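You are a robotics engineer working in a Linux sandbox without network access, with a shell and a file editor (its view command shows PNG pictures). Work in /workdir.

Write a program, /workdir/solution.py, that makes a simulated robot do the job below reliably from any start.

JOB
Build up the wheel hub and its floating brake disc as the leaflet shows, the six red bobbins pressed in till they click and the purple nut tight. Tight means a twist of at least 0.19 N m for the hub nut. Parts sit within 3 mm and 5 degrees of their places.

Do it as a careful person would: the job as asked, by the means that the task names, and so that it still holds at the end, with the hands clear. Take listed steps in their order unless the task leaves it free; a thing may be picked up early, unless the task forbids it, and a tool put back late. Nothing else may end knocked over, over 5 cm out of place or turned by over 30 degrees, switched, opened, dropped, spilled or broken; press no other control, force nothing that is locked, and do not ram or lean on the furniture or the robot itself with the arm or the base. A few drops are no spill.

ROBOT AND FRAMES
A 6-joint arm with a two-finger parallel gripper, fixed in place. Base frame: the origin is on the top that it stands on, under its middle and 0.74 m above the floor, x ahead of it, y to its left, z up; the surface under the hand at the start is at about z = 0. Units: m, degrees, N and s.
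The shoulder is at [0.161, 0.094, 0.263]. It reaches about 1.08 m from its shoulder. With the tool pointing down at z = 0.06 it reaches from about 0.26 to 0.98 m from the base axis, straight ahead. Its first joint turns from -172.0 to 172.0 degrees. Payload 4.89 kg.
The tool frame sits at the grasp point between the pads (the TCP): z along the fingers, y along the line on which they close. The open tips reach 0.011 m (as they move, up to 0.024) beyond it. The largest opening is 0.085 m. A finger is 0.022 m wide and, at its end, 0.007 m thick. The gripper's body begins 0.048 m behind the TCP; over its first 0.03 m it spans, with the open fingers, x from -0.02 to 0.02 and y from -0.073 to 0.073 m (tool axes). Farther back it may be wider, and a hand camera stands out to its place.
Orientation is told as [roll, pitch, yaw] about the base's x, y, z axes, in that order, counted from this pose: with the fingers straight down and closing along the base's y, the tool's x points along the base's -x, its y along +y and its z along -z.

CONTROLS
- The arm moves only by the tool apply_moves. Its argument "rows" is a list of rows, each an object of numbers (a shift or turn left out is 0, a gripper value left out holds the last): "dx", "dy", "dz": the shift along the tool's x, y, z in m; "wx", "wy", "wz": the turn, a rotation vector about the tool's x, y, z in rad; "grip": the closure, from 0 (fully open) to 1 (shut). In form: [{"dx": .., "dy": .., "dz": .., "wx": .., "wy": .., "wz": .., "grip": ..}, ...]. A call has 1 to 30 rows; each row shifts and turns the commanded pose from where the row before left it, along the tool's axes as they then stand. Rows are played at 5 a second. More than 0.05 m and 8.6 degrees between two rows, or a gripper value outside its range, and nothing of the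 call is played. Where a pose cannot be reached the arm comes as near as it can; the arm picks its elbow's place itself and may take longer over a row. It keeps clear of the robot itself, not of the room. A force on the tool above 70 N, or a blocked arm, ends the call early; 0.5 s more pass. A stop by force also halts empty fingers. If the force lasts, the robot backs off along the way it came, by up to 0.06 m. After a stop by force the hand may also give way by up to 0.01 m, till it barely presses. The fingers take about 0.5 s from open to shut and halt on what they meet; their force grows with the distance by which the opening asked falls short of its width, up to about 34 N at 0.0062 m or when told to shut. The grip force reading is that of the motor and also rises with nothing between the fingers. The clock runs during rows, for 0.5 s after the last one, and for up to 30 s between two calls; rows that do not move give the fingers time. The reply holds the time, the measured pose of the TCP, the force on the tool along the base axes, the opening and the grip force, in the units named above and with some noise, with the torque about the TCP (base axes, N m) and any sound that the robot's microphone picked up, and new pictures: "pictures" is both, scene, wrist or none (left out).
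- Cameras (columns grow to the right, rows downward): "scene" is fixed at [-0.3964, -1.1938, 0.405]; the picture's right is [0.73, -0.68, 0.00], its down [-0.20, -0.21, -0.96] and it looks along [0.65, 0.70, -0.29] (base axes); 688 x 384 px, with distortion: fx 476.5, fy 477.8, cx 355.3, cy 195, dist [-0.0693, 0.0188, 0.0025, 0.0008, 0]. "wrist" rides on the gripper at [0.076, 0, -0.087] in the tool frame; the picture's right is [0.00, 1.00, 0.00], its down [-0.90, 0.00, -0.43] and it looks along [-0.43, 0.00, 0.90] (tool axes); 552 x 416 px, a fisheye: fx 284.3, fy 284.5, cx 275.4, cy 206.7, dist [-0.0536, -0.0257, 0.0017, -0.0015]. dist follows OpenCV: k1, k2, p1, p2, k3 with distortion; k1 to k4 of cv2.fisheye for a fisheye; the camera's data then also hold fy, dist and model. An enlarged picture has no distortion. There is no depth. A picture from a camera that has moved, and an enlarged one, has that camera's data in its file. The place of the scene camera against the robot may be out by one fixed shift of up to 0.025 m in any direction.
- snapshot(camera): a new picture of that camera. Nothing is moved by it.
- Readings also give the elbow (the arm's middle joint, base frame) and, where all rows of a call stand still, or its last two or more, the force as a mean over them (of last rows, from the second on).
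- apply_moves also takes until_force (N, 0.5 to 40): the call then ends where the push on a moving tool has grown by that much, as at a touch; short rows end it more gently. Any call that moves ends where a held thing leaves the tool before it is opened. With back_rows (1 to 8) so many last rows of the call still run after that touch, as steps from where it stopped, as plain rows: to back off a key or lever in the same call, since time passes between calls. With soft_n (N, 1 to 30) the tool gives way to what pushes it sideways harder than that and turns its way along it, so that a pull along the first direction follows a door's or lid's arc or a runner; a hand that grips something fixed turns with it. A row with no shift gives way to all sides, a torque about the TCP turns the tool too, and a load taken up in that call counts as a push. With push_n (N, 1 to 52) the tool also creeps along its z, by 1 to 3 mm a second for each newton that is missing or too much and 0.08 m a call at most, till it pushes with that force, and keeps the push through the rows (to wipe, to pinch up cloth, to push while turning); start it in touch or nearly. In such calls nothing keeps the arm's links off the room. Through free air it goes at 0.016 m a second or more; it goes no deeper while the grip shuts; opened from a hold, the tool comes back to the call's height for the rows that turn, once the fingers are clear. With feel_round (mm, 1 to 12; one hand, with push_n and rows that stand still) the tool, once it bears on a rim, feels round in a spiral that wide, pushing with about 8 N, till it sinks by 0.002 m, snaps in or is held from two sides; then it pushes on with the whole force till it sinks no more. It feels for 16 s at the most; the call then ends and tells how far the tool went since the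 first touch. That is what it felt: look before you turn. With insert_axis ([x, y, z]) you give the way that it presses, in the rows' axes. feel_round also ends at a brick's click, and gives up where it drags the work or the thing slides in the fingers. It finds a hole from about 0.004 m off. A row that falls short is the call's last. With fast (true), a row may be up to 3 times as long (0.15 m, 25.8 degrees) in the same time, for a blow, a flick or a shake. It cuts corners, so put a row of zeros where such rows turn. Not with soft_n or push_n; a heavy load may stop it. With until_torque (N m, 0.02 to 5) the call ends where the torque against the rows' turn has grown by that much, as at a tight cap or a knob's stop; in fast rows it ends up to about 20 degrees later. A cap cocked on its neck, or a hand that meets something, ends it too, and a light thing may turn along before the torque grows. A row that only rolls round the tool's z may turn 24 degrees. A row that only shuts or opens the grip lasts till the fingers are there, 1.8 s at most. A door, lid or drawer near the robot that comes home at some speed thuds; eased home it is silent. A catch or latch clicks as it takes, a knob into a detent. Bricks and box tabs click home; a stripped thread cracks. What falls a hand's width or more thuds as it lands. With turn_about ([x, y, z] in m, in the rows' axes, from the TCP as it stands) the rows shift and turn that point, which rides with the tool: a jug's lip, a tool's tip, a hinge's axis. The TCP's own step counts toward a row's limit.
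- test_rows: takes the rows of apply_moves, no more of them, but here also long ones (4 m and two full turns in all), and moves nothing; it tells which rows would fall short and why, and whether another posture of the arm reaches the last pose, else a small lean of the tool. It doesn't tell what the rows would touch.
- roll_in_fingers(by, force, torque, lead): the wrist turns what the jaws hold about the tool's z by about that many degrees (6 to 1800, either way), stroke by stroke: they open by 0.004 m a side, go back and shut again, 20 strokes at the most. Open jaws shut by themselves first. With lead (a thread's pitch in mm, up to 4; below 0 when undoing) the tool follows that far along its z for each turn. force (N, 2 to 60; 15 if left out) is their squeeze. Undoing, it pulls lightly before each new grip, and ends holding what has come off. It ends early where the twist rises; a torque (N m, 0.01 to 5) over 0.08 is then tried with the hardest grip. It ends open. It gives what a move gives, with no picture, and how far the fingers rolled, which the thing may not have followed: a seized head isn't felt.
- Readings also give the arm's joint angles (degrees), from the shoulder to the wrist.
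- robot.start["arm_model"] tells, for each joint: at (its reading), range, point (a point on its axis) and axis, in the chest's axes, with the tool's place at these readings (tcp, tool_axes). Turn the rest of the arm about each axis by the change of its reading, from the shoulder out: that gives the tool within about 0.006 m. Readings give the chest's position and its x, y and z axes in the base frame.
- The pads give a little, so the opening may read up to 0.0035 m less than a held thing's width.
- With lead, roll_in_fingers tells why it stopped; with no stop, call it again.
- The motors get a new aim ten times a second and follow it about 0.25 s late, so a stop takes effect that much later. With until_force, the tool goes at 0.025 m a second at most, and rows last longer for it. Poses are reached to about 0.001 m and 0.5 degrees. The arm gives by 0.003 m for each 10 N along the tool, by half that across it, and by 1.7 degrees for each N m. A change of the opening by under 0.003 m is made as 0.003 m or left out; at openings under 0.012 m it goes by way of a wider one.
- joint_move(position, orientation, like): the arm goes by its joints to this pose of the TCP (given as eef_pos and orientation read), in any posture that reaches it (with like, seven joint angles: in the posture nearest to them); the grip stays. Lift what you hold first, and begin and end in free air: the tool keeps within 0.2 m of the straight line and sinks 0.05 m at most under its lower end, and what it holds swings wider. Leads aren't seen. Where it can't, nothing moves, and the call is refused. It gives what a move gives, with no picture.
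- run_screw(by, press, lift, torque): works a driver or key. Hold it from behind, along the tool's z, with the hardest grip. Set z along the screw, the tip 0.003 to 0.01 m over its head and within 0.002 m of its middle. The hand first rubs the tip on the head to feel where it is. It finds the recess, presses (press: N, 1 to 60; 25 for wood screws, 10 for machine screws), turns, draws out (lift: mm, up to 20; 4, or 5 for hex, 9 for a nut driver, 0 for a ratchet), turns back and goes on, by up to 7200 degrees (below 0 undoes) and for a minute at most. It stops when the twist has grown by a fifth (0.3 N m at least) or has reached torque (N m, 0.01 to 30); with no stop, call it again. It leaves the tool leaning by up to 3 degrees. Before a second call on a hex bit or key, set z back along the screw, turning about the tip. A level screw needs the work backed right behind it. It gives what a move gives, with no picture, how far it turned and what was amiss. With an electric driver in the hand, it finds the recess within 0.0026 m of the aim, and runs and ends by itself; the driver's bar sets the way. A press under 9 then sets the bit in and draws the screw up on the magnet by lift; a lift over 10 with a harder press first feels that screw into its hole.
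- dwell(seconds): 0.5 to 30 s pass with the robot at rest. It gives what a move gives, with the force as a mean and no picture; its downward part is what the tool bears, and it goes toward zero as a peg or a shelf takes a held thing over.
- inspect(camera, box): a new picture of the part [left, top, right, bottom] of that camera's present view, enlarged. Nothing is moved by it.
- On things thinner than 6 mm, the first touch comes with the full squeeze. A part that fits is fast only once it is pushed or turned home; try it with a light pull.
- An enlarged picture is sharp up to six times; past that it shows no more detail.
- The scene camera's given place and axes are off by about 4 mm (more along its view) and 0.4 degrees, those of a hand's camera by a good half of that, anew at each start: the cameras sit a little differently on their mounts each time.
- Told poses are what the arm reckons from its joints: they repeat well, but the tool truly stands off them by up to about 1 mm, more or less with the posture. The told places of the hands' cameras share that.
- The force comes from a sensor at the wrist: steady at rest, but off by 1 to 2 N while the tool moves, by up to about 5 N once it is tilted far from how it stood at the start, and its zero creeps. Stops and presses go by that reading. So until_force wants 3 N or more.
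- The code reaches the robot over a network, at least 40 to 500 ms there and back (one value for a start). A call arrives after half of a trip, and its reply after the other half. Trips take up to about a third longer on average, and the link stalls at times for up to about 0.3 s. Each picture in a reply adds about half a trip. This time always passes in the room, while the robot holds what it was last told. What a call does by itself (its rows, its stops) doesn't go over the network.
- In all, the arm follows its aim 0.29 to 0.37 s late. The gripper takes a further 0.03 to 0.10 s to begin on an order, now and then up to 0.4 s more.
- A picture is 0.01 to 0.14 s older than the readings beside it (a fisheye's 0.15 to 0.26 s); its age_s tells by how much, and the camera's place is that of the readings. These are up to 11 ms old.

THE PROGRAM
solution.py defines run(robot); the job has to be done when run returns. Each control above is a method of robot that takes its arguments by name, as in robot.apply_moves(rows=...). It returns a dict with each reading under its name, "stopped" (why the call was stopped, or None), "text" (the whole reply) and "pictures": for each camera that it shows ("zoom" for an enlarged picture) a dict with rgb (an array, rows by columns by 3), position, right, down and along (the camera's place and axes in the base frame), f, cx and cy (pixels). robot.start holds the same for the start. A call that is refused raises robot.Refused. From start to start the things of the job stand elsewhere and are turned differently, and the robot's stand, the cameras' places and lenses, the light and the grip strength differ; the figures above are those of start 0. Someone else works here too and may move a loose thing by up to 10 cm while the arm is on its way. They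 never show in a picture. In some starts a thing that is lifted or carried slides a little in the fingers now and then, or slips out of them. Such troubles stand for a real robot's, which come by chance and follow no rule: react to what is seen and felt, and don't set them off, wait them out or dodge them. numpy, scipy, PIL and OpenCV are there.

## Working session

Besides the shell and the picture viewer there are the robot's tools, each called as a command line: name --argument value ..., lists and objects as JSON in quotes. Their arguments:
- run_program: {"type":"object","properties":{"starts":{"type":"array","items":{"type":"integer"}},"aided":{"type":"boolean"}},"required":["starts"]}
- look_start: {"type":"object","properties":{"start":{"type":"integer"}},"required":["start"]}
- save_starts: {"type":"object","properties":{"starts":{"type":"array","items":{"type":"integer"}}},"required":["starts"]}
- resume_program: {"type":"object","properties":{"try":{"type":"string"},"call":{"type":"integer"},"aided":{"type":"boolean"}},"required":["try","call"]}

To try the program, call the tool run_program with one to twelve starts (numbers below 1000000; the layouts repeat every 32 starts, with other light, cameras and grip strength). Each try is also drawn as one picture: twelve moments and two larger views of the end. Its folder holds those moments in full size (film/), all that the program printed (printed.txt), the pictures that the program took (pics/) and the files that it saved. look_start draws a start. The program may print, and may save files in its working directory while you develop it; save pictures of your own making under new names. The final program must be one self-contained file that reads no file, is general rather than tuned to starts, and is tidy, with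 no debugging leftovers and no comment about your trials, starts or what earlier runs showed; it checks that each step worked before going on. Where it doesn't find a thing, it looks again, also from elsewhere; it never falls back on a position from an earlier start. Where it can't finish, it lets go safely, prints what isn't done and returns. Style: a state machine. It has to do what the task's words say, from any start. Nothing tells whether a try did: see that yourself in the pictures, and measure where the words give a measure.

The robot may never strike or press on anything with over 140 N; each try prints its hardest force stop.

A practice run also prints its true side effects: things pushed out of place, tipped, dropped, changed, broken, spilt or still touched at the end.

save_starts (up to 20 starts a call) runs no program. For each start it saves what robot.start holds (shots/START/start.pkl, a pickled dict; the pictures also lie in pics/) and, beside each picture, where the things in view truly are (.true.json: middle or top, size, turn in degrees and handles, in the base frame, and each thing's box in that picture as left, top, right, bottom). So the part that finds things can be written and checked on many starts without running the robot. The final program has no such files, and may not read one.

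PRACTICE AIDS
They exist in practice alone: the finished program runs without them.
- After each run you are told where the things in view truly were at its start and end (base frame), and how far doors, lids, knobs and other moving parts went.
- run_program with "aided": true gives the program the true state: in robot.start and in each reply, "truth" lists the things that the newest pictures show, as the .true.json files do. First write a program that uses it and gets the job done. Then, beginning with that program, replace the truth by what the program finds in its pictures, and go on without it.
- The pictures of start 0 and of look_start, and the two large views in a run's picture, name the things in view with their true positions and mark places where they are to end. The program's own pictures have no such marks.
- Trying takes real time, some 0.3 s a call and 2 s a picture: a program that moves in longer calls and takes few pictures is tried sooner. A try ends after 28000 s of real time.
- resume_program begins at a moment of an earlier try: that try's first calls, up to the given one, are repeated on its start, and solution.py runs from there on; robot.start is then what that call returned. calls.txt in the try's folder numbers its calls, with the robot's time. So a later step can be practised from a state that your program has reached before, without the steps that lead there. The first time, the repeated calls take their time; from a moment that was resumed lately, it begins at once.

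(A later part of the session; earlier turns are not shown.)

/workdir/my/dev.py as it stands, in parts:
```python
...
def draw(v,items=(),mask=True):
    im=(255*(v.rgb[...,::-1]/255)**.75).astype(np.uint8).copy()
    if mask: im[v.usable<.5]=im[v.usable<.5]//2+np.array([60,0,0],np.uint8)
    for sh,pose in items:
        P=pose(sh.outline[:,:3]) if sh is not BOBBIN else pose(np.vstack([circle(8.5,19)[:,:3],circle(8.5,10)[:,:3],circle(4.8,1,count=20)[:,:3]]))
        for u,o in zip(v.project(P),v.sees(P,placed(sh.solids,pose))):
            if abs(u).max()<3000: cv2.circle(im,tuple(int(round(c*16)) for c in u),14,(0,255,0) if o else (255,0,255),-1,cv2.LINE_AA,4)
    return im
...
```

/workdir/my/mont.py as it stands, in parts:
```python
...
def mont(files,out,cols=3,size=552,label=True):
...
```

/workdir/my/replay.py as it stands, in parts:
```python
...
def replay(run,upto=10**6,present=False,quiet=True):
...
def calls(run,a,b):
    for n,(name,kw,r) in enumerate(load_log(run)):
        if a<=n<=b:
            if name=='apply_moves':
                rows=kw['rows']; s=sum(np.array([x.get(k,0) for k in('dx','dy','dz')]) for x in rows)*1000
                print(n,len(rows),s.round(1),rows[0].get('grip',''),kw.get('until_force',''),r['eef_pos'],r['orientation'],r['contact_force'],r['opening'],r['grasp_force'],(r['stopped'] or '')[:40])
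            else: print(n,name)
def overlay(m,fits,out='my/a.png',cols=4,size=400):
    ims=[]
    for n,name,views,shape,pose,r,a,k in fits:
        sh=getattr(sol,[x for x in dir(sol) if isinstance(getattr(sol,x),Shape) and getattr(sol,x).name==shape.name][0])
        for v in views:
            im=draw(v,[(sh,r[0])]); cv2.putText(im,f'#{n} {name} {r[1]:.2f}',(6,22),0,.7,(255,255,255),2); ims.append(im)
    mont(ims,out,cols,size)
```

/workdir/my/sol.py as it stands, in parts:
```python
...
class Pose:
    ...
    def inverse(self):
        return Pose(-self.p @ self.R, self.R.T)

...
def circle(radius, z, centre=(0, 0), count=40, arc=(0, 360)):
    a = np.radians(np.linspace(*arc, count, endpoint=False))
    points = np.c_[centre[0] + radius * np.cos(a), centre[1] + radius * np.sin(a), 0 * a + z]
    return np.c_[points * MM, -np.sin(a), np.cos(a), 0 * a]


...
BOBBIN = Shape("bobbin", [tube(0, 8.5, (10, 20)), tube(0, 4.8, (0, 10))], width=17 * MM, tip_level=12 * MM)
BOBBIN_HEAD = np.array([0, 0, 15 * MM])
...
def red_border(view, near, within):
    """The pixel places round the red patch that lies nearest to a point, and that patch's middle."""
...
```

```bash
cd /workdir && cat my/src/i_assembly.py
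```

```text
# ---------------------------------------------------------------------------------------------
# The job, as a state machine
# ---------------------------------------------------------------------------------------------

LEAFLET_ORDER = [CARRIER, DISC] + [BOBBIN] * 6 + [TOOTHED_RING, BEARING, SPACER, BEARING, NUT]
OVERVIEW = [(-0.2, 0.23), (0.08, 0.26), (0.02, -0.03), (-0.2, -0.06), (-0.18, -0.36), (0.15, -0.35)]   # from the hub
IN_HAND = np.array([3 * MM, 3 * MM, 0.7 * MM, 5, 5, 5])     # how far a held part may be from where it is expected
LAST_CHECKS = {CARRIER: (16 * MM,), DISC: (11 * MM, 6 * MM), BOBBIN: (17 * MM, 8.5 * MM)}   # heights over the seat
MOST_TRIES = 24             # at one step of the leaflet
MOST_HITCHES = 7
GOOD_FIT = 0.5
NUT_TORQUE, NUT_PITCH, NUT_TRAVEL = 0.3, 1.5, 6.5 * MM


def around(point, radius):
    return point + radius * np.vstack([np.eye(3), -np.eye(3)])


class Assembly:
    """Each state is a method that does one step, checks it and gives the next state."""

    def __init__(self, robot):
        self.robot, self.arm = robot, Arm(robot)
        self.bench, self.overviews, self.calibrated = None, [], False
        self.part, self.fitting, self.errand, self.goal, self.berth = None, False, None, None, None
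        self.tries = self.hitches = 0
        self.trouble = None

    def run(self):
        state = self.seek_hub
        while state:
            try:
                state = state()
            except (Hitch, self.robot.Refused) as hitch:
                print(f"Hitch in {state.__name__}: {hitch}")
                self.hitches += 1
                self.trouble = hitch
                if state == self.withdraw:
                    state = self.report
                else:
                    state = self.recover if self.bench and self.hitches < MOST_HITCHES else self.withdraw

    # States: getting to know the bench

    def seek_hub(self):
        arm, seen = self.arm, spot_carrier(View(self.robot.start["pictures"]["scene"]))
        azimuth = heading(arm.tool.p if seen is None else seen)
        halfway = azimuth + wrap(heading(arm.tool.p) - azimuth) / 2
        arm.travel([Pose(0.46 * bearing_to(halfway) + 0.38 * Z, tool_axes(halfway))])
        for out, yaw in itertools.product((0.42, 0.52), (0, 50, -50, 100, -100)):
            lookout = Pose(out * bearing_to(azimuth) + 0.36 * Z, tool_axes(azimuth + yaw))
            if arm.reaches([lookout]):
                arm.travel([lookout])
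                hub = find_hub([arm.wide_look()], 0.55 * bearing_to(azimuth))
                if hub:
                    self.bench = Bench(hub, {LEAFLET: hub @ Pose(0.14 * X), BOARD: hub @ Pose(-0.15 * X)})
                    return self.survey
        raise Hitch("the hub jig is not to be seen")

    def survey(self):
        """Looks over the whole table, each time from other sides."""
        bench, before = self.bench, self.overviews
        self.overviews = []
        for index, (x, y) in enumerate(OVERVIEW):
            if self.go_to_view(bench.hub((x, y, 0)), 0.08, 0.4, (20, 6, 34), [view.tool for view in before[index:index + 1]]):
                self.overviews.append(self.arm.wide_look())
        self.find_furniture()
        return self.take_stock if self.calibrated else self.calibrate

    def calibrate(self):
        """Finds the hub jig exactly, and with it how the camera sits on the hand."""
        bench, views = self.bench, []
        for slants in ((44, 34), (6, 16), (44, 34), (6, 16), (26, 16)):
            if self.go_to_view(bench.hub(0.04 * Z), 0.06, 0.26, slants, [view.tool for view in views]):
                views.append(self.arm.close_look(bench.hub(HUB.outline[:, :3])))
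        hub, _ = fit_shape(self.overviews, HUB, bench.hub, ON_A_LEVEL, windows=(6, 4, 2))
        hub, share = fit_shape(views, HUB, hub, ANY_WAY * [1, 1, 1, 0, 0, 1], bench.solids()[:len(STAND)],
                               windows=(5, 3, 1.5, 0.9, 0.6), mount=self.arm.mount)
        if len(views) < 3 or share < GOOD_FIT:
            raise Hitch("the hub jig did not show clearly")
        bench.hub, self.calibrated = hub, True
        self.find_furniture()
        return self.take_stock

    def take_stock(self):
        bench, views = self.bench, self.overviews
        known, bench.parts = bench.loose(), bench.fitted()
        for shape, pose in find_loose_parts(views, bench, Counter(LEAFLET_ORDER[len(bench.parts):])):
            found = Part(shape, pose)
            same = [part for part in known if part.shape is shape and part.examined and level_distance(part.middle, found.middle) < 6 * MM]
            bench.parts.append(same[0] if same and same[0] not in bench.parts else found)
        for disc in bench.loose(DISC):
            if DISC_REST not in bench.furniture:
                bench.furniture[DISC_REST] = find_disc_rest(views, disc.pose)[0]
        return self.choose

    # States: one part

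    def choose(self):
        """Takes the leaflet's next part, or first one that the disc would cover."""
        bench = self.bench
        if len(bench.fitted()) == len(LEAFLET_ORDER):
            return self.withdraw
        shape = LEAFLET_ORDER[len(bench.fitted())]
        crowding = [part for part in bench.loose() if shape in (CARRIER, DISC) and part.shape not in (CARRIER, DISC) and bench.crowds_hub(part)]
        candidates = crowding or bench.loose(shape)
        if not candidates:
            raise Hitch(f"no {shape.name} is to be seen")
        self.part, self.fitting = min(candidates, key=lambda part: bench.from_hub(part.middle)), not crowding
        return self.examine

    def examine(self):
        self.tries += 1
        if self.tries > MOST_TRIES:
            self.trouble = f"the {self.part.shape.name} would not go in place"
            return self.withdraw
        self.measure(self.part)
        if self.fitting and self.bench.is_seated(self.part):
            return {BOBBIN: self.press, NUT: self.tighten}.get(self.part.shape, self.accept)
        return self.approach

    def approach(self):
        """Goes to the best grasp from which the part can be fitted, or else laid out better."""
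        arm, bench, part = self.arm, self.bench, self.part
        spots = bench.free_spots(part)
        if part.pose.tilt > 40:
            errands = [Errand(part, spots), Errand(part, spots, righting=False)]
        else:
            errands = [Errand(part), Errand(part, spots)] if self.fitting else [Errand(part, spots)]
        room = Room(bench, part)
        for errand in errands:
            for berth in itertools.islice(errand.grasps(room, arm.aim), 6):
                if self.go_to(berth.hover, berth.opening, then=[berth.tool]):
                    self.errand, self.berth = errand, berth
                    return self.pick
        neighbours = sorted((other for other in bench.loose() if other is not part), key=lambda other: math.dist(other.middle, part.middle) - other.shape.radius)
        for other in neighbours[:3]:
            if any(next(errand.grasps(Room(bench, part, other), arm.aim), None) for errand in errands):
                if not other.examined and other.shape is BOBBIN:
                    self.measure(other)
                    return self.approach
                self.part, self.fitting = other, False
                return self.examine
        raise Hitch(f"there is no way to take the {part.shape.name}")

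    def pick(self):
        arm, part, berth = self.arm, self.part, self.berth
        room, tip = Room(self.bench, part), tip_reach(part.shape.width) * Z
        view = arm.close_look(around(berth.tool(tip) if part.shape is DISC else part.middle, part.shape.radius + 8 * MM))
        pose, share = refit([view], part.shape, part.pose, ON_A_LEVEL * [1, 1, 0, 0, 0, 0.1], room.solids)
        if share < GOOD_FIT or pose.distance_to(part.pose) > 3 * MM:
            raise Hitch(f"the {part.shape.name} is no longer where it was")
        tool, part.pose = berth.tool.shifted(pose.p - part.pose.p), pose
        arm.align(tool.shifted(berth.back), tip)
        arm.feel_to(tool, tip, 5)
        if math.dist(arm.tool(tip), tool(tip)) < 2.5 * MM:
            arm.align(tool, tip)
            arm.set_opening(0)
            load = load_of(part, arm.tool)
            path = room.way_out(arm.aim, load) or room.way_out(tool, load_of(part, tool))
            if path and abs(arm.opening - part.shape.width + 1 * MM) < 3.5 * MM:
                arm.load = load
                arm.travel(path[1:])
                return self.carry
            arm.set_opening(berth.opening)
        arm.travel([berth.hover])
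        part.examined = False
        raise Hitch(f"the fingers did not get hold of the {part.shape.name}")

    def carry(self):
        """Brings the part over its goal and sees how it then sits in the fingers."""
        arm, room = self.arm, Room(self.bench, self.part)
        for _ in range(3):
            for self.goal, self.berth in itertools.islice(self.errand.placings(room, arm.load, arm.aim), 8):
                if self.go_to(self.berth.hover, then=[self.berth.tool]):
                    break
            else:
                raise Hitch(f"there is no way to put the {self.part.shape.name} down")
            if not self.check_grip():
                return self.lower
        raise Hitch(f"the {self.part.shape.name} keeps shifting in the fingers")

    def lower(self):
        arm, part, goal = self.arm, self.part, self.goal
        seating, load = self.errand.spots is None, arm.load
        exact = 0.5 if seating and part.shape in (CARRIER, DISC) else 2.0

        def over(height):
            return load.tool_for(goal.shifted(height * Z)), load.grip.p

        arm.align(*over(self.berth.back[2]), exact)
        for index, height in enumerate(LAST_CHECKS.get(part.shape, ()) if seating else ()):
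            self.slide_down(*over(height))
            if index == 0 and part.shape is not CARRIER:
                goal = self.sight(goal)
            arm.align(*over(height), exact)
        self.slide_down(*over(3 * MM))
        arm.feel_to(*over(-1.5 * MM), 5, pace=0.7 * MM)
        part.pose = arm.tool @ load.grip
        home = part.pose.p[2] < goal.p[2] + 2.5 * MM
        self.let_go()
        if not seating:
            part.examined = False
            return self.choose
        if part.shape is BOBBIN and home:
            part.pose = goal
            return self.press
        return self.examine

    def press(self):
        """Presses a bobbin with the shut fingertips, harder and harder until it clicks."""
        arm, head = self.arm, self.part.pose(BOBBIN.height * Z)
        room, here = Room(self.bench, self.part), posture(arm.aim).yaw
        tools = [Pose(head + tip_reach(0) * Z, tool_axes(yaw)) for yaw in range(0, 360, 15)]
        tools = [tool for tool in tools if posture(tool).strain < 0.8 and room.for_hand(tool, 0.03) > 4 * MM]
        for tool in sorted(tools, key=lambda tool: abs(posture(tool).yaw - here))[:4]:
            if self.go_to(tool.shifted(0.016 * Z), 0, then=[tool]):
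                break
        else:
            raise Hitch("there is no way to press the bobbin")
        above, resting = arm.aim, arm.force[2]
        arm.align(tool.shifted(0.016 * Z), tip_reach(0) * Z)
        arm.feel(-0.019 * Z, 4, pace=1.5 * MM)
        while "snap" not in arm.heard and arm.force[2] - resting < 48 and arm.aim.p[2] > tool.p[2] - 0.025:
            deeper = arm.aim.shifted(-9 / STIFFNESS * Z)
            arm.play([arm.aim.toward(deeper, 0.5)] + [deeper] * REST_ROWS)
        proud = arm.tool.p[2] - tool.p[2]
        arm.travel([above])
        if "snap" not in arm.heard or proud > 2 * MM:
            self.part.examined = False
            raise Hitch("the bobbin did not click home")
        return self.accept

    def tighten(self):
        """Rolls the nut down in the fingers until it takes the torque, and sees that it has come down."""
        arm, part = self.arm, self.part
        seat = self.bench.seats(NUT)[0]
        frames = [flat_pose(seat.p + (part.pose.p[2] - seat.p[2] + 4 * MM) * Z, yaw) for yaw in range(0, 360, 10)]
        tool = min((grasp_tool(frame, 0, NUT.width) for frame in frames), key=lambda tool: abs(posture(tool).yaw - heading(seat.p) + 15))
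        if not self.go_to(tool.shifted(HOVER * Z), NUT.width + 0.014, then=[tool]):
            raise Hitch("there is no way to turn the nut")
        arm.feel_to(tool, 0 * Z, 5)
        arm.align(tool, tip_reach(NUT.width) * Z)
        for _ in range(3):
            stopped = arm.note(self.robot.roll_in_fingers(by=1800, force=15, torque=NUT_TORQUE, lead=NUT_PITCH))
            if stopped or arm.tool.p[2] < tool.p[2] - NUT_TRAVEL - 1 * MM:
                break
        arm.aim = arm.tool
        arm.travel([arm.aim.shifted(HOVER * Z)])
        part.pose = part.pose.shifted((arm.tool.p[2] - HOVER - tool.p[2]) * Z)
        self.measure(part)
        if stopped and "torque" in stopped and part.pose.p[2] < seat.p[2] + 2 * MM:
            return self.accept
        return self.examine

    def accept(self):
        self.part.fitted = True
        self.tries = self.hitches = 0
        self.arm.heard = ""
        return self.choose

    # States: trouble, and the end

    def recover(self):
        if self.arm.load:
            self.set_down()
        return self.survey

    def withdraw(self):
        """Leaves the hand empty, open and well clear of the work."""
        arm = self.arm
        if arm.load:
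            self.set_down()
        if self.bench:
            self.go_to_view(self.bench.hub(-0.08 * X), 0.05, 0.42, (25, 10))
        return self.report

    def report(self):
        left = LEAFLET_ORDER[len(self.bench.fitted()) if self.bench else 0:]
        if left:
            print(f"Not finished: {self.trouble}. Not fitted: {', '.join(shape.name for shape in left)}.")
        else:
            print("The hub is built up: all six bobbins have clicked and the nut is tight.")

    # Steps that several states share

    def go_to(self, tool, opening=None, then=()):
        """Travels to a tool pose from which the poses in then are in reach. Gives whether it found a way."""
        arm = self.arm
        narrowest = arm.opening if arm.load else min(arm.opening, opening)
        room = Room(self.bench, arm.load and arm.load.part)
        for path in itertools.islice(room.routes(arm.aim, tool, narrowest, arm.load), 3):
            if arm.reaches(path[1:] + list(then)):
                if not arm.load:
                    arm.set_opening(narrowest)
                arm.travel(path[1:])
                if not arm.load:
                    arm.set_opening(opening)
                return True
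        return False

    def go_to_view(self, target, radius, distance, slants, taken=(), subject=None):
        options = Room(self.bench, subject).viewpoints(self.arm.aim, target, radius, distance, slants, taken)
        return any(self.go_to(tool, WIDE_OPEN) for tool in itertools.islice(options, 6))

    def find_furniture(self):
        bench = self.bench
        for shape in (LEAFLET, BOARD):
            expected = bench.furniture[shape]
            pose, share = find_furniture(self.overviews, shape, flat_pose([*expected.p[:2], bench.level], expected.yaw), STAND)
            if share > GOOD_FIT:
                bench.furniture[shape] = pose

    def measure(self, part):
        """Finds a part's pose from two sides, and from more if those do not show it clearly."""
        shape, views = part.shape, []
        distance = 0.17 + max(0, shape.radius - 0.04) * 1.7
        slants = (42, 52, 30) if shape is BOBBIN else (28, 42, 14)
        part.examined = False
        for _ in range(3):
            if self.go_to_view(part.middle, shape.radius, distance, slants, [view.tool for view in views], part):
                views.append(self.arm.close_look(around(part.middle, shape.radius + 14 * MM)))
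            if len(views) >= 2:
                pose, share = recognise(views, shape, part.pose, self.bench.level, self.bench.solids(part))
                if share > GOOD_FIT:
                    part.pose, part.examined = pose, True
                    return
        raise Hitch(f"the {shape.name} is not where it was seen")

    def check_grip(self, also=()):
        """Looks how the part sits in the fingers. Gives whether it has shifted much, and keeps the views."""
        arm, shape = self.arm, self.part.shape
        if arm.opening < shape.width - 6 * MM:
            arm.lose_load()
        expected = arm.tool @ arm.load.grip
        centre = arm.tool(8 * MM * Z) if shape is DISC else expected(shape.height / 2 * Z)
        self.grip_views = [arm.close_look(np.vstack([around(centre, shape.radius + 8 * MM), *also]))]
        if shape is DISC:
            self.grip_views.append(arm.wide_look())
        solids = self.bench.solids(self.part)
        pose, share = refit(self.grip_views, shape, expected, IN_HAND, solids)
        if shape not in (DISC, CARRIER) and angle_between(pose.axis, expected.axis) < 4:
            pose, share = refit(self.grip_views, shape, expected, IN_HAND * [1, 1, 1, 0, 0, 1], solids)
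        if share < GOOD_FIT:
            raise Hitch(f"the {shape.name} does not sit well in the fingers")
        arm.load.grip = arm.tool.inverse() @ pose
        return pose.distance_to(expected) > 3 * MM or angle_between(pose.axis, expected.axis) > 3

    def sight(self, goal):
        """Corrects a goal from one look at both the held part and what it is to go into."""
        bench, arm = self.bench, self.arm
        if self.part.shape is BOBBIN:
            shape, expected, without = HOLE, flat_pose(goal.p + 10 * MM * Z), bench.fitted(DISC)
        else:
            shape, expected, without = CARRIER, bench.fitted(CARRIER)[0].pose, bench.fitted(CARRIER)
        self.check_grip(also=[around(expected.p, 8 * MM)] if shape is HOLE else [])
        solids = bench.solids(self.part, *without) + placed(self.part.shape.solids, arm.tool @ arm.load.grip)
        pose, share = fit_shape(self.grip_views, shape, expected, ON_A_LEVEL * [1, 1, 0, 0, 0, 0], solids, windows=(1.5, 0.9, 0.6))
        return goal.shifted(pose.p - expected.p) if share > GOOD_FIT else goal

    def slide_down(self, target, point):
        """Lowers the held part, giving way sideways where it catches."""
        arm, resting = self.arm, self.arm.force
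        for _ in range(4):
            step = target(point) - arm.tool(point)
            if step[2] > -0.5 * MM or not arm.feel(step[2] * Z, 7):
                return
            push = (arm.force - resting) * [1, 1, 0]
            arm.play([arm.aim.shifted(np.clip(push / (2 * STIFFNESS), -MM, MM) + 0.5 * MM * Z)] * REST_ROWS)

    def let_go(self):
        arm = self.arm
        arm.set_opening(self.berth.opening)
        arm.load = None
        arm.travel([arm.aim.shifted(self.berth.back + (self.berth.tool.p[2] - arm.aim.p[2]) * Z)])

    def set_down(self):
        """Puts the held part on a free spot, feeling for the table."""
        arm, part = self.arm, self.arm.load.part
        room = Room(self.bench, part)
        lift = self.bench.lift_over(arm.tool @ arm.load.grip)
        if lift > 0:
            arm.travel([arm.aim.shifted(lift * Z)])
        for righting in (True, False):
            for goal, self.berth in itertools.islice(Errand(part, self.bench.free_spots(part), righting).placings(room, arm.load, arm.aim), 6):
                if self.go_to(self.berth.hover, then=[self.berth.tool]):
                    arm.feel(-self.berth.back - 1 * MM * Z, 4, pace=2 * MM)
                    part.pose, part.examined = goal, False
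                    return self.let_go()
        raise Hitch(f"there is nowhere to put the {part.shape.name} down")


def run(robot):
    Assembly(robot).run()
```

```bash
cd /workdir && cat my/rec.py my/replay.py my/dev.py my/build.py; ls my; ls runs | tail -5
```

```text
# ======================= development only =======================
import pickle as _pk, time as _tm
_RESUME = None
def _ps(p): return f"({p.p[0]*1000:.1f},{p.p[1]*1000:.1f},{p.p[2]*1000:.1f})y{p.yaw:.1f}t{p.tilt:.1f}"
class _Rec:
    def __init__(s, robot):
        s.r, s.start, s.Refused, s.log, s.n, s.t = robot, robot.start, robot.Refused, [], 0, 0
        s.keep('start', {}, robot.start)
    def keep(s, name, kw, r):
        q = dict(r); q['pictures'] = {c: {k: v for k, v in p.items() if k != 'rgb'} for c, p in (r.get('pictures') or {}).items()}
        s.log.append((name, kw, q))
    def __getattr__(s, name):
        def call(**kw):
            r = getattr(s.r, name)(**kw); s.keep(name, kw, r); s.n += 1; s.t = r.get('time', s.t)
            heard = [l for l in r['text'].splitlines() if l.startswith('heard')]
            if name == 'test_rows':
                if 'fall short' in r['text']: print('      test:', r['text'][18:90])
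            elif r.get('stopped') or heard or name == 'roll_in_fingers':
                print(f"      #{s.n} p={r['eef_pos']} F={r['contact_force']} M={r['moment']}", (r['stopped'] or '')[:70], *heard)
            return r
        return call
def _wrap():
    g = globals()
    def state(name):
        f = getattr(Assembly, name)
        def w(self):
            t = _tm.process_time(); n = self.robot.n
            if name not in ('choose', 'accept', 'pick', 'report'): print(f"#{n} {self.robot.t:.0f}s {name} {self.part.shape.name if self.part else ''}")
            r = f(self)
            if name == 'calibrate': print('   hub', _ps(self.bench.hub), 'mount', (self.arm.mount[:3]*1000).round(1), np.degrees(self.arm.mount[3:]).round(2))
            if name == 'take_stock':
                inv = self.bench.hub.inverse()
                print('  ', ' '.join(f"{p.shape.name[:4]}{(p.pose.p*1000).round().astype(int).tolist()}".replace(', ', ',') for p in self.bench.loose()))
                print('  ', *[f"{k.name} {_ps(inv @ v)}" for k, v in self.bench.furniture.items()])
            if name == 'approach' and r == self.pick: print(f"   {'fit' if self.errand.spots is None else 'park'} lean {lean_of(self.berth.tool):.0f} yaw {self.berth.tool.yaw:.0f} open {self.berth.opening*1000:.0f} cost {self.berth.cost:.0f}")
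            if name == 'lower': print('   left at', _ps(self.part.pose), 'goal', _ps(self.goal))
            if _tm.process_time() - t > 12: print(f'   cpu {_tm.process_time() - t:.0f}s')
            return r
        w.__name__ = name; setattr(Assembly, name, w)
    for name in 'seek_hub survey calibrate take_stock choose examine approach pick carry lower press tighten accept recover withdraw report'.split(): state(name)
    def fit(name):
        f = g[name]
        def w(views, shape, pose, *a, **k):
            r = f(views, shape, pose, *a, **k)
            d = (r[0].p - pose.p) * 1000
            print(f"   {name[:5]} {shape.name[:4]} {_ps(r[0])} d={d.round(1).tolist()} a={angle_between(r[0].axis, pose.axis):.1f} s={r[1]:.2f}")
            if _HOOK: _HOOK(name, views, shape, pose, r, a, k)
            return r
        g[name] = w
    fit('recognise'); fit('refit')
    f = Assembly.sight
    def sight(self, goal):
        r = f(self, goal); print('   sight', ((r.p - goal.p) * 1000).round(2)); return r
    Assembly.sight = sight
_HOOK = None
_wrap()
def run(robot):
    r = _Rec(robot)
    try: Assembly(r).run()
    finally: _pk.dump(r.log, open('log.pkl', 'wb'))
"""replay.py RUN [src]: feeds a try's replies to its own solution.py (or to the present source); keeps every fit in FITS."""
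from dev import *
import io,contextlib,os
class End(Exception): pass
def load_log(run):
    log=pickle.load(open(f'/workdir/runs/{run}/log.pkl','rb'))
    files=sorted(glob.glob(f'/workdir/runs/{run}/pics/*.png'),key=lambda f:(int(os.path.basename(f).split('_')[0]),f))
    it=iter(files)
    for n,(name,kw,r) in enumerate(log):
        for c in sorted(r['pictures']):
            f=next(it); assert f.endswith(c+'.png'),(f,c,n); r['pictures'][c]['file']=f
    return log
def with_rgb(r):
    for p in r['pictures'].values():
        if 'rgb' not in p: p['rgb']=cv2.imread(p['file'])[...,::-1].copy()
    return r
class Replay:
    class Refused(Exception): pass
    def __init__(s,log,upto): s.log,s.n,s.upto=log,0,upto; s.start=with_rgb(log[0][2])
    def __getattr__(s,name):
        def call(**kw):
            s.n+=1
            if s.n>=len(s.log) or s.n>s.upto: raise End('end')
            if s.log[s.n][0]!=name: raise End(f'out of step at {s.n}: {name} vs {s.log[s.n][0]}')
            return with_rgb(s.log[s.n][2])
        return call
def replay(run,upto=10**6,present=False,quiet=True):
    src=''.join(open(f).read() for f in sorted(glob.glob('/workdir/my/src/*.py')))+open('/workdir/my/rec.py').read() if present else open(f'/workdir/runs/{run}/solution.py').read()
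    m=types.ModuleType('rp'); sys.modules['rp']=m; exec(compile(src,'rp.py','exec'),m.__dict__)
    m.FITS=[]; rec=m._Rec(Replay(load_log(run),upto)); m._HOOK=lambda *a:m.FITS.append((rec.n,)+a)
    m.A=m.Assembly(rec)
    with contextlib.redirect_stdout(io.StringIO() if quiet else sys.stdout):
        try: m.A.run()
        except End as e: print(e,file=sys.stderr)
    return m
def views_at(run,ns,mount=None):
    """the pictures of these calls as views of the present source"""
    log=load_log(run); out=[]
    if mount is None:
        t=re.search(r'mount \[(.*?)\] \[(.*?)\]',open(f'/workdir/runs/{run}/printed.txt').read()); mount=np.r_[np.array(t[1].split(),float)/1000,np.radians(np.array(t[2].split(),float))]
    for n in ns:
        r=[x[2] for x in log[:n+1] if 'eef_pos' in x[2] and x[0]=='apply_moves' or x[0] in('start','roll_in_fingers')][-1]
        out.append(View(list(with_rgb(log[n][2])['pictures'].values())[-1],tool_of(r),r['opening'],mount))
    return out
def pics(run): return [(n,os.path.basename(p['file'])) for n,(a,k,r) in enumerate(load_log(run)) for p in r['pictures'].values()]
def calls(run,a,b):
    for n,(name,kw,r) in enumerate(load_log(run)):
        if a<=n<=b:
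            if name=='apply_moves':
                rows=kw['rows']; s=sum(np.array([x.get(k,0) for k in('dx','dy','dz')]) for x in rows)*1000
                print(n,len(rows),s.round(1),rows[0].get('grip',''),kw.get('until_force',''),r['eef_pos'],r['orientation'],r['contact_force'],r['opening'],r['grasp_force'],(r['stopped'] or '')[:40])
            else: print(n,name)
def overlay(m,fits,out='my/a.png',cols=4,size=400):
    ims=[]
    for n,name,views,shape,pose,r,a,k in fits:
        sh=getattr(sol,[x for x in dir(sol) if isinstance(getattr(sol,x),Shape) and getattr(sol,x).name==shape.name][0])
        for v in views:
            im=draw(v,[(sh,r[0])]); cv2.putText(im,f'#{n} {name} {r[1]:.2f}',(6,22),0,.7,(255,255,255),2); ims.append(im)
    mont(ims,out,cols,size)
import sys,glob,pickle,json,types,re
sys.path.insert(0,'/workdir/my')
import numpy as np,cv2
np.set_printoptions(precision=4,suppress=True,linewidth=200)
src=''.join(open(f).read() for f in sorted(glob.glob('/workdir/my/src/*.py')))
open('/workdir/my/sol.py','w').write(src)
from sol import *
import sol
from mont import mont
from base import rot_of
def tool_of(r): return Pose(r['eef_pos'],rot_of(r['orientation']))
def view_of(r,cam='wrist',mount=np.zeros(6),pic=None): return View(pic or r['pictures'][cam],tool_of(r),r['opening'],mount)
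def draw(v,items=(),mask=True):
    im=(255*(v.rgb[...,::-1]/255)**.75).astype(np.uint8).copy()
    if mask: im[v.usable<.5]=im[v.usable<.5]//2+np.array([60,0,0],np.uint8)
    for sh,pose in items:
        P=pose(sh.outline[:,:3]) if sh is not BOBBIN else pose(np.vstack([circle(8.5,19)[:,:3],circle(8.5,10)[:,:3],circle(4.8,1,count=20)[:,:3]]))
        for u,o in zip(v.project(P),v.sees(P,placed(sh.solids,pose))):
            if abs(u).max()<3000: cv2.circle(im,tuple(int(round(c*16)) for c in u),14,(0,255,0) if o else (255,0,255),-1,cv2.LINE_AA,4)
    return im
NAMES={'disc carrier':CARRIER,'floating brake disc':DISC,'toothed ring':TOOTHED_RING,'wheel bearing':BEARING,'bearing spacer':SPACER,'disc bobbin':BOBBIN,'hub nut':NUT}
def truth_of(i):
    T={}
    L=json.load(open(f'/workdir/shots/{i}/pics/000_scene.true.json'))['things']+json.load(open(f'/workdir/shots/{i}/pics/000_wrist.true.json'))['things']
    for f in glob.glob(f'/workdir/runs/014_start{i}/survey.pkl'):
        for r in pickle.load(open(f,'rb')): L+=r['truth']
    for x in L: T[x['name'],tuple(x['centre'])]=x
    return list(T.values())
def ps(p): return f"({p.p[0]*1000:.1f},{p.p[1]*1000:.1f},{p.p[2]*1000:.1f}) yaw {p.yaw:.1f} tilt {p.tilt:.1f}"
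import glob,sys
src=''.join(open(f).read() for f in sorted(glob.glob('/workdir/my/src/*.py')))
if sys.argv[1:]!=['final']: src+=open('/workdir/my/rec.py').read()
open('/workdir/solution.py','w').write(src); compile(src,'solution.py','exec'); print(len(src.splitlines()),'lines')
a.png
b.png
b0.png
b1.png
b2.png
b3.png
b4.png
b5.png
ba.py
ba2.py
ba3.py
ba_hub.py
base.py
build.py
c.png
d.png
dev.py
e1.py
e2.py
e3.py
e4.py
e5.py
e6.py
hand.py
hubpar.pkl
layouts.png
layouts.py
m0.png
m1.png
mont.py
reach.py
reach2.py
reach_pts.pkl
rec.py
replay.py
sol.py
src
t.py
t2.py
tp.py
014_start7
014_start8
014_start9
015_start1
016_start1
```

```bash
cd /workdir && python3 - <<'E'
s=open('my/replay.py').read()
s=s.replace("except End as e: print(e,file=sys.stderr)","except Exception as e: print(repr(e),file=sys.stderr)")
open('my/replay.py','w').write(s)
E
cat > my/t2.py <<'E'
from replay import *
m=replay('016_start1',upto=106)
print([(f[0],f[1]) for f in m.FITS])
overlay(m,[f for f in m.FITS if f[0]>=55],cols=4,size=420)
calls('016_start1',55,106)
E
python3 my/t2.py; cat runs/016_start1/printed.txt | head -80
```

```text
[(56, 'recognise'), (60, 'refit'), (71, 'refit'), (74, 'refit'), (74, 'refit'), (90, 'recognise'), (94, 'refit')]
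55 1 [0. 0. 0.]   [0.4476, -0.0694, 0.0738] [-0.2, -16.5, 59.9] [-2.0, -0.6, -0.6] 0.0851 0.0 
56 inspect
57 test_rows
58 1 [0 0 0] 0.6375000000000001  [0.4476, -0.0693, 0.0737] [-0.2, -16.5, 59.9] [-1.9, -1.0, -0.4] 0.0311 0.2 
59 18 [-14.8   5.7  -6.8]   [0.4565, -0.0568, 0.0827] [-0.1, 0.0, 0.0] [-0.5, -0.8, -0.7] 0.0311 0.0 
60 inspect
61 3 [ 0.1  0.6 -0.7]   [0.4563, -0.0563, 0.0835] [-0.1, 0.0, 0.0] [-0.6, -0.8, -0.1] 0.0311 0.2 
62 14 [-0.1  0.1 40.1]  5 [0.4567, -0.0564, 0.0442] [-0.1, 0.0, 0.0] [-0.4, -0.4, 0.2] 0.0311 0.2 
63 3 [0.3 0.2 0.8]   [0.4556, -0.0563, 0.0429] [-0.1, 0.0, 0.0] [-0.6, -0.9, 0.4] 0.0311 0.1 
64 3 [-0.8  0.1 -0.5]   [0.4568, -0.0552, 0.043] [-0.1, 0.0, 0.0] [-0.8, -0.5, 0.3] 0.0311 0.1 
65 3 [ 0.4 -1.  -0.4]   [0.4569, -0.0564, 0.044] [-0.1, 0.0, 0.0] [-0.5, -0.3, 0.0] 0.0311 0.0 
66 3 [0.5 0.2 0.6]   [0.4559, -0.0561, 0.0433] [-0.1, 0.0, 0.0] [-0.3, -0.2, -0.4] 0.0311 0.0 
67 1 [0 0 0] 1.0  [0.4559, -0.0561, 0.0434] [-0.1, 0.0, 0.0] [-0.2, -0.1, -0.3] 0.0168 43.0 
68 9 [  0.4  -0.5 -34.3]   [0.4554, -0.057, 0.078] [-0.1, 0.0, 0.0] [-0.5, 0.2, -0.8] 0.0168 42.8 
69 test_rows
70 18 [  73.6 -227.1   12.8]   [0.3822, -0.284, 0.0656] [-0.1, 0.0, 0.0] [-0.2, -0.3, 0.4] 0.0168 42.7 
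71 inspect
72 test_rows
73 12 [12.6  0.7 -7. ]   [0.3707, -0.2832, 0.0717] [-0.8, -8.8, 0.1] [-1.6, 0.1, 0.6] 0.0168 42.4 
74 inspect
75 3 [-0.3  0.7 -0.8]   [0.3707, -0.2834, 0.0727] [-0.9, -8.8, 0.1] [-1.2, 0.2, 0.2] 0.0168 43.1 
76 3 [-0.1  1.   0.2]   [0.3708, -0.2816, 0.0726] [-0.9, -8.8, 0.1] [-1.1, -0.6, 0.1] 0.0168 42.9 
77 3 [-0.  -0.8  0.1]   [0.3706, -0.2825, 0.0727] [-0.9, -8.8, 0.1] [-1.4, -0.2, 0.3] 0.0168 42.2 
78 3 [-0.2  0.1  0.2]   [0.3706, -0.2825, 0.0727] [-0.9, -8.8, 0.1] [-1.1, -0.4, 0.1] 0.0168 42.4 
79 10 [ 4.2  0.4 26.9]  7 [0.3709, -0.2829, 0.045] [-0.8, -8.8, 0.1] [-0.9, -0.1, 0.7] 0.0168 42.9 
80 9 [0.7 0.5 3.9]  5 [0.3707, -0.2819, 0.0411] [-0.9, -8.8, 0.1] [-0.9, 0.0, -0.3] 0.0168 43.2 
81 1 [0 0 0] 0.6375000000000001  [0.3707, -0.2819, 0.0411] [-0.9, -8.8, 0.1] [-0.9, -0.4, -0.3] 0.0311 0.1 
82 6 [ -4.8  -0.4 -30.5]   [0.3706, -0.2818, 0.0717] [-0.9, -8.8, 0.1] [-1.0, -0.7, -0.6] 0.0311 0.1 
83 test_rows
84 27 [153.2 196.1 -42.5]   [0.4259, 0.004, 0.0732] [0.0, -16.5, -105.0] [0.6, -0.6, -0.4] 0.0311 0.1 
85 1 [0 0 0] 0.0  [0.4259, 0.004, 0.0732] [0.0, -16.5, -105.0] [0.4, -0.7, 0.0] 0.0848 0.1 
86 inspect
87 test_rows
88 30 [ -5.7 -19.2   1.7]   [0.4187, -0.0218, 0.0733] [0.0, -16.3, 46.7] [-2.1, -0.4, 0.3] 0.0848 0.1 
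89 13 [ 4.6 -1.4 -1.4]   [0.4177, -0.0273, 0.0736] [-0.2, -16.3, 74.8] [-2.2, -1.0, -0.4] 0.0848 0.0 
90 inspect
91 test_rows
92 1 [0 0 0] 0.6375000000000001  [0.4176, -0.0272, 0.0736] [-0.1, -16.3, 74.8] [-2.0, -0.6, -0.1] 0.0305 0.0 
93 8 [-14.3  -0.8   1.7]   [0.4218, -0.0135, 0.0748] [-0.1, -0.1, 74.9] [-0.4, -0.8, -0.5] 0.0305 0.0 
94 inspect
95 3 [-1.  -0.1 -0.3]   [0.4218, -0.0126, 0.0748] [-0.1, -0.1, 74.9] [-0.5, -0.9, -0.3] 0.0305 0.1 
96 3 [-0.1 -0.4 -0.3]   [0.4228, -0.0126, 0.0747] [-0.1, -0.1, 74.9] [-0.4, -0.8, -0.2] 0.0305 0.1 
97 3 [ 0.2  0.6 -0.4]   [0.4216, -0.0126, 0.0759] [-0.1, -0.1, 74.9] [-0.6, -0.2, -0.7] 0.0305 0.1 
98 3 [-0.1 -0.5  0.8]   [0.4218, -0.0125, 0.0746] [-0.1, -0.1, 74.9] [-0.5, 0.2, -0.1] 0.0305 0.0 
99 13 [ 0.  -0.4 39.5]  5 [0.4224, -0.0125, 0.0347] [-0.1, -0.1, 74.9] [0.1, -0.1, 0.1] 0.0305 0.1 
100 3 [ 0.2  0.2 -0.4]   [0.4224, -0.0125, 0.0358] [-0.1, -0.1, 74.9] [-0.1, -0.1, -0.3] 0.0305 0.0 
101 3 [0.2 0.2 0.7]   [0.4214, -0.0125, 0.0348] [-0.1, -0.1, 74.9] [0.0, -0.4, -0.5] 0.0305 0.0 
102 3 [-0.1 -0.8 -0.3]   [0.4222, -0.0136, 0.0348] [-0.1, -0.1, 74.9] [-0.1, 0.0, -0.6] 0.0305 0.1 
103 3 [-0.9  0.3 -0.3]   [0.4225, -0.0124, 0.0358] [-0.1, -0.1, 74.9] [-0.2, -0.1, -0.8] 0.0305 0.0 
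104 1 [0 0 0] 1.0  [0.4225, -0.0124, 0.0357] [-0.1, -0.1, 74.9] [-0.5, -0.1, -0.6] 0.0168 42.6 
105 9 [  1.4   0.4 -34.4]   [0.4217, -0.0133, 0.0702] [-0.1, -0.1, 74.9] [-0.3, -0.1, -0.2] 0.0 34.6 stopped in row 9: the held thing left th
#0 0s seek_hub 
#4 6s survey 
      test: row 2 (row 2: the arm would meet the robot's body; short by 0.029 m and 
      test: row 2 (row 2: the arm would meet the robot's body; short by 0.029 m and 
      test: row 2 (row 2: the arm would meet the robot's body; short by 0.029 m and 
      test: row 3 (row 3: the arm would meet the robot's body; short by 0.018 m and 
      test: row 3 (row 3: the arm would meet the robot's body; short by 0.018 m and 
      test: row 3 (row 3: the arm would meet the robot's body; short by 0.018 m and 
      test: row 3 (row 3: the arm would meet the robot's body; short by 0.005 m and 
      test: row 3 (row 3: the arm would meet the robot's body; short by 0.005 m and 
      test: row 3 (row 3: the arm would meet the robot's body; short by 0.005 m and 
#32 45s calibrate 
   hub (523.7,-56.7,-0.3)y45.1t0.0 mount [ 0.  -0.3  1.6] [-0.02 -0.09 -0.33]
#48 91s take_stock 
   carr[668,-132,0] brak[341,107,22] bobb[762,-247,0] bobb[534,-203,0] bobb[422,-11,0] bobb[502,-317,0] bobb[572,-245,0] bobb[456,-55,0] toot[708,-280,0] bear[879,-325,0] bear[781,-362,0] spac[893,-168,0] nut[665,-373,0]
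   leaflet (161.1,0.5,0.0)y-0.3t0.0 bobbin board (-148.8,1.3,0.0)y0.1t0.0 disc rest (-13.2,245.5,0.0)y82.4t0.0
#48 91s examine bobbin
   recog bobb (456.4,-56.0,7.5)y0.0t0.0 d=[0.7, -1.3, 7.9] a=0.0 s=0.82
#56 121s approach bobbin
   park lean 0 yaw 0 open 31 cost 6
   refit bobb (456.4,-56.2,7.5)y0.0t0.0 d=[0.0, -0.2, 0.0] a=0.0 s=0.92
#68 147s carry bobbin
   refit bobb (387.8,-284.3,22.0)y-0.1t9.0 d=[5.0, -0.1, -7.8] a=9.0 s=0.86
   refit bobb (382.8,-284.0,28.6)y-0.0t1.3 d=[-0.1, -0.0, -0.8] a=1.1 s=0.86
   refit bobb (382.7,-284.0,28.9)y0.0t0.2 d=[-0.2, -0.1, -0.6] a=0.0 s=0.85
#74 156s lower bobbin
   left at (382.7,-282.8,-1.7)y-0.0t0.2 goal (382.9,-283.3,-0.3)y0.0t0.0
#82 174s examine bobbin
   recog bobb (422.0,-12.5,-0.8)y0.0t0.0 d=[0.3, -1.9, -0.5] a=0.0 s=0.69
#90 195s approach bobbin
   park lean 0 yaw 75 open 31 cost 0
   refit bobb (422.2,-12.6,-0.8)y0.0t0.0 d=[0.2, -0.0, 0.0] a=0.0 s=0.80
      #105 p=[0.4217, -0.0133, 0.0702] F=[-0.3, -0.1, -0.2] M=[0.0, -0.04, -0.01] stopped in row 9: the held thing left the tool; the commanded pose is 
Hitch in pick: the bobbin slipped out of the fingers
#105 223s recover bobbin
#105 223s survey bobbin
   cpu 82s
#105 223s take_stock bobbin
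Traceback (most recent call last):
  File "solution.py", line 1767, in run
    try: Assembly(r).run()
         ~~~~~~~~~~~~~~~^^
  File "solution.py", line 1345, in run
    state = state()
  File "solution.py", line 1737, in w
    r = f(self)
  File "solution.py", line 1400, in take_stock
    for shape, pose in find_loose_parts(views, bench, Counter(LEAFLET_ORDER[len(bench.parts):])):
                       ~~~~~~~~~~~~~~~~^^^^^^^^^^^^^^^^^^^^^^^^^^^^^^^^^^^^^^^^^^^^^^^^^^^^^^^^^
  File "solution.py", line 819, in find_loose_parts
    low, middle, high = (TableMap(views, bench.hub.p, bench.level + z * MM, screens) for z in (10, 26, 52))
    ^^^^^^^^^^^^^^^^^
  File "solution.py", line 819, in <genexpr>
    low, middle, high = (TableMap(views, bench.hub.p, bench.level + z * MM, screens) for z in (10, 26, 52))
                         ~~~~~~~~^^^^^^^^^^^^^^^^^^^^^^^^^^^^^^^^^^^^^^^^^^^^^^^^^^^
  File "solution.py", line 742, in __init__
    self.hues, self.seen = (total / weights[..., None]).astype(np.float32), weights > 0.05
                                    ~~~~~~~^^^^^^^^^^^
TypeError: 'float' object is not subscriptableTypeError("'float' object is not subscriptable")
```

View /workdir/my/a.png

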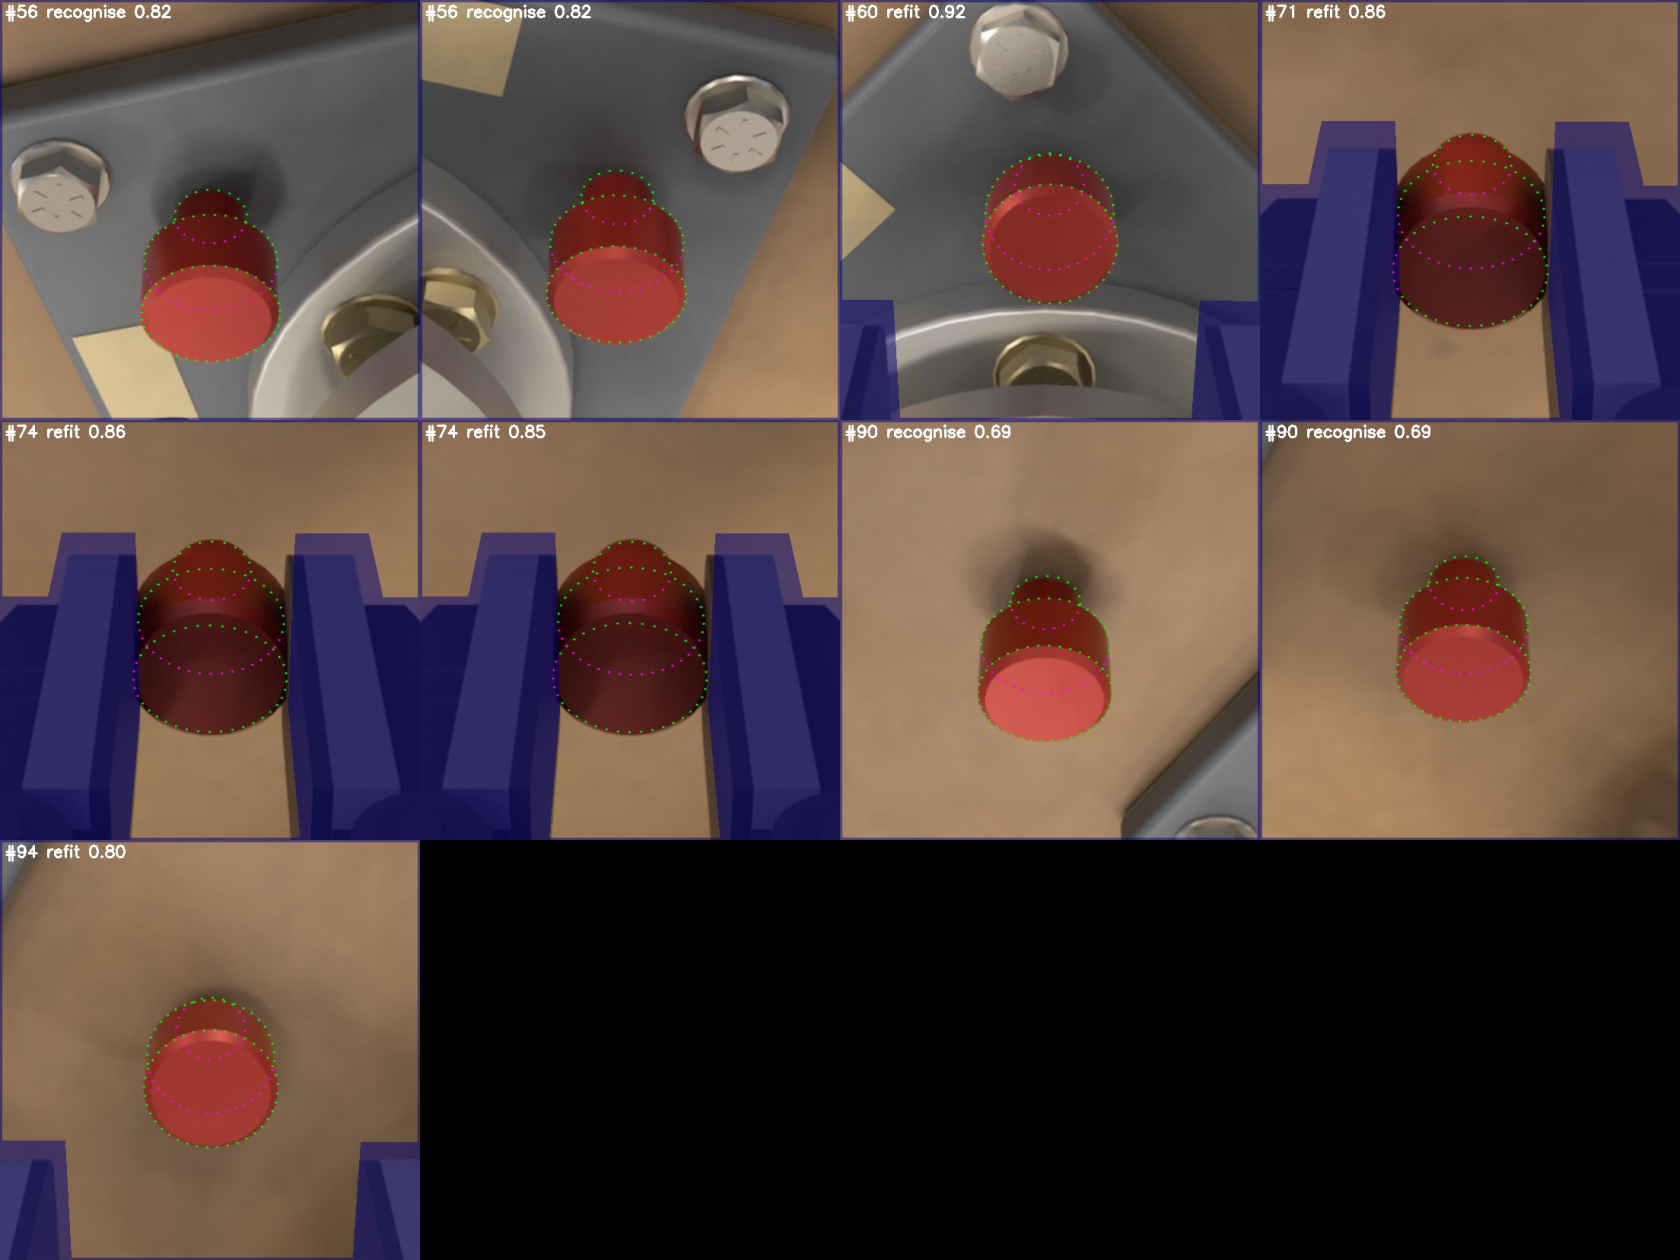

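```bash
cd /workdir && cat > my/t2.py <<'E'
from replay import *
m=replay('016_start1',upto=80)
f=[f for f in m.FITS if f[0]==71][0]
n,name,views,shape,pose,r,a,k=f
v=views[0]
pickle.dump((pose.p,pose.R),open('/tmp/exp.pkl','wb'))
im=draw(v,[(BOBBIN,pose)],mask=False)
b,mid=m.red_border(v,pose(BOBBIN_HEAD),0.004)
im2=draw(v,[],mask=False)
for u in b: cv2.circle(im2,tuple(int(x) for x in u),2,(0,255,255),-1)
c=v.colours
im3=cv2.applyColorMap(np.clip(c[...,0]*160,0,255).astype(np.uint8),cv2.COLORMAP_JET)
print(v.rgb.shape, (v.tool.inverse()@pose).p)
mont([im,im2,im3],'my/a.png',3,640)
E
python3 my/t2.py
```

```text
(552, 552, 3) [-0.0005 -0.0001  0.0359]End('end')
```

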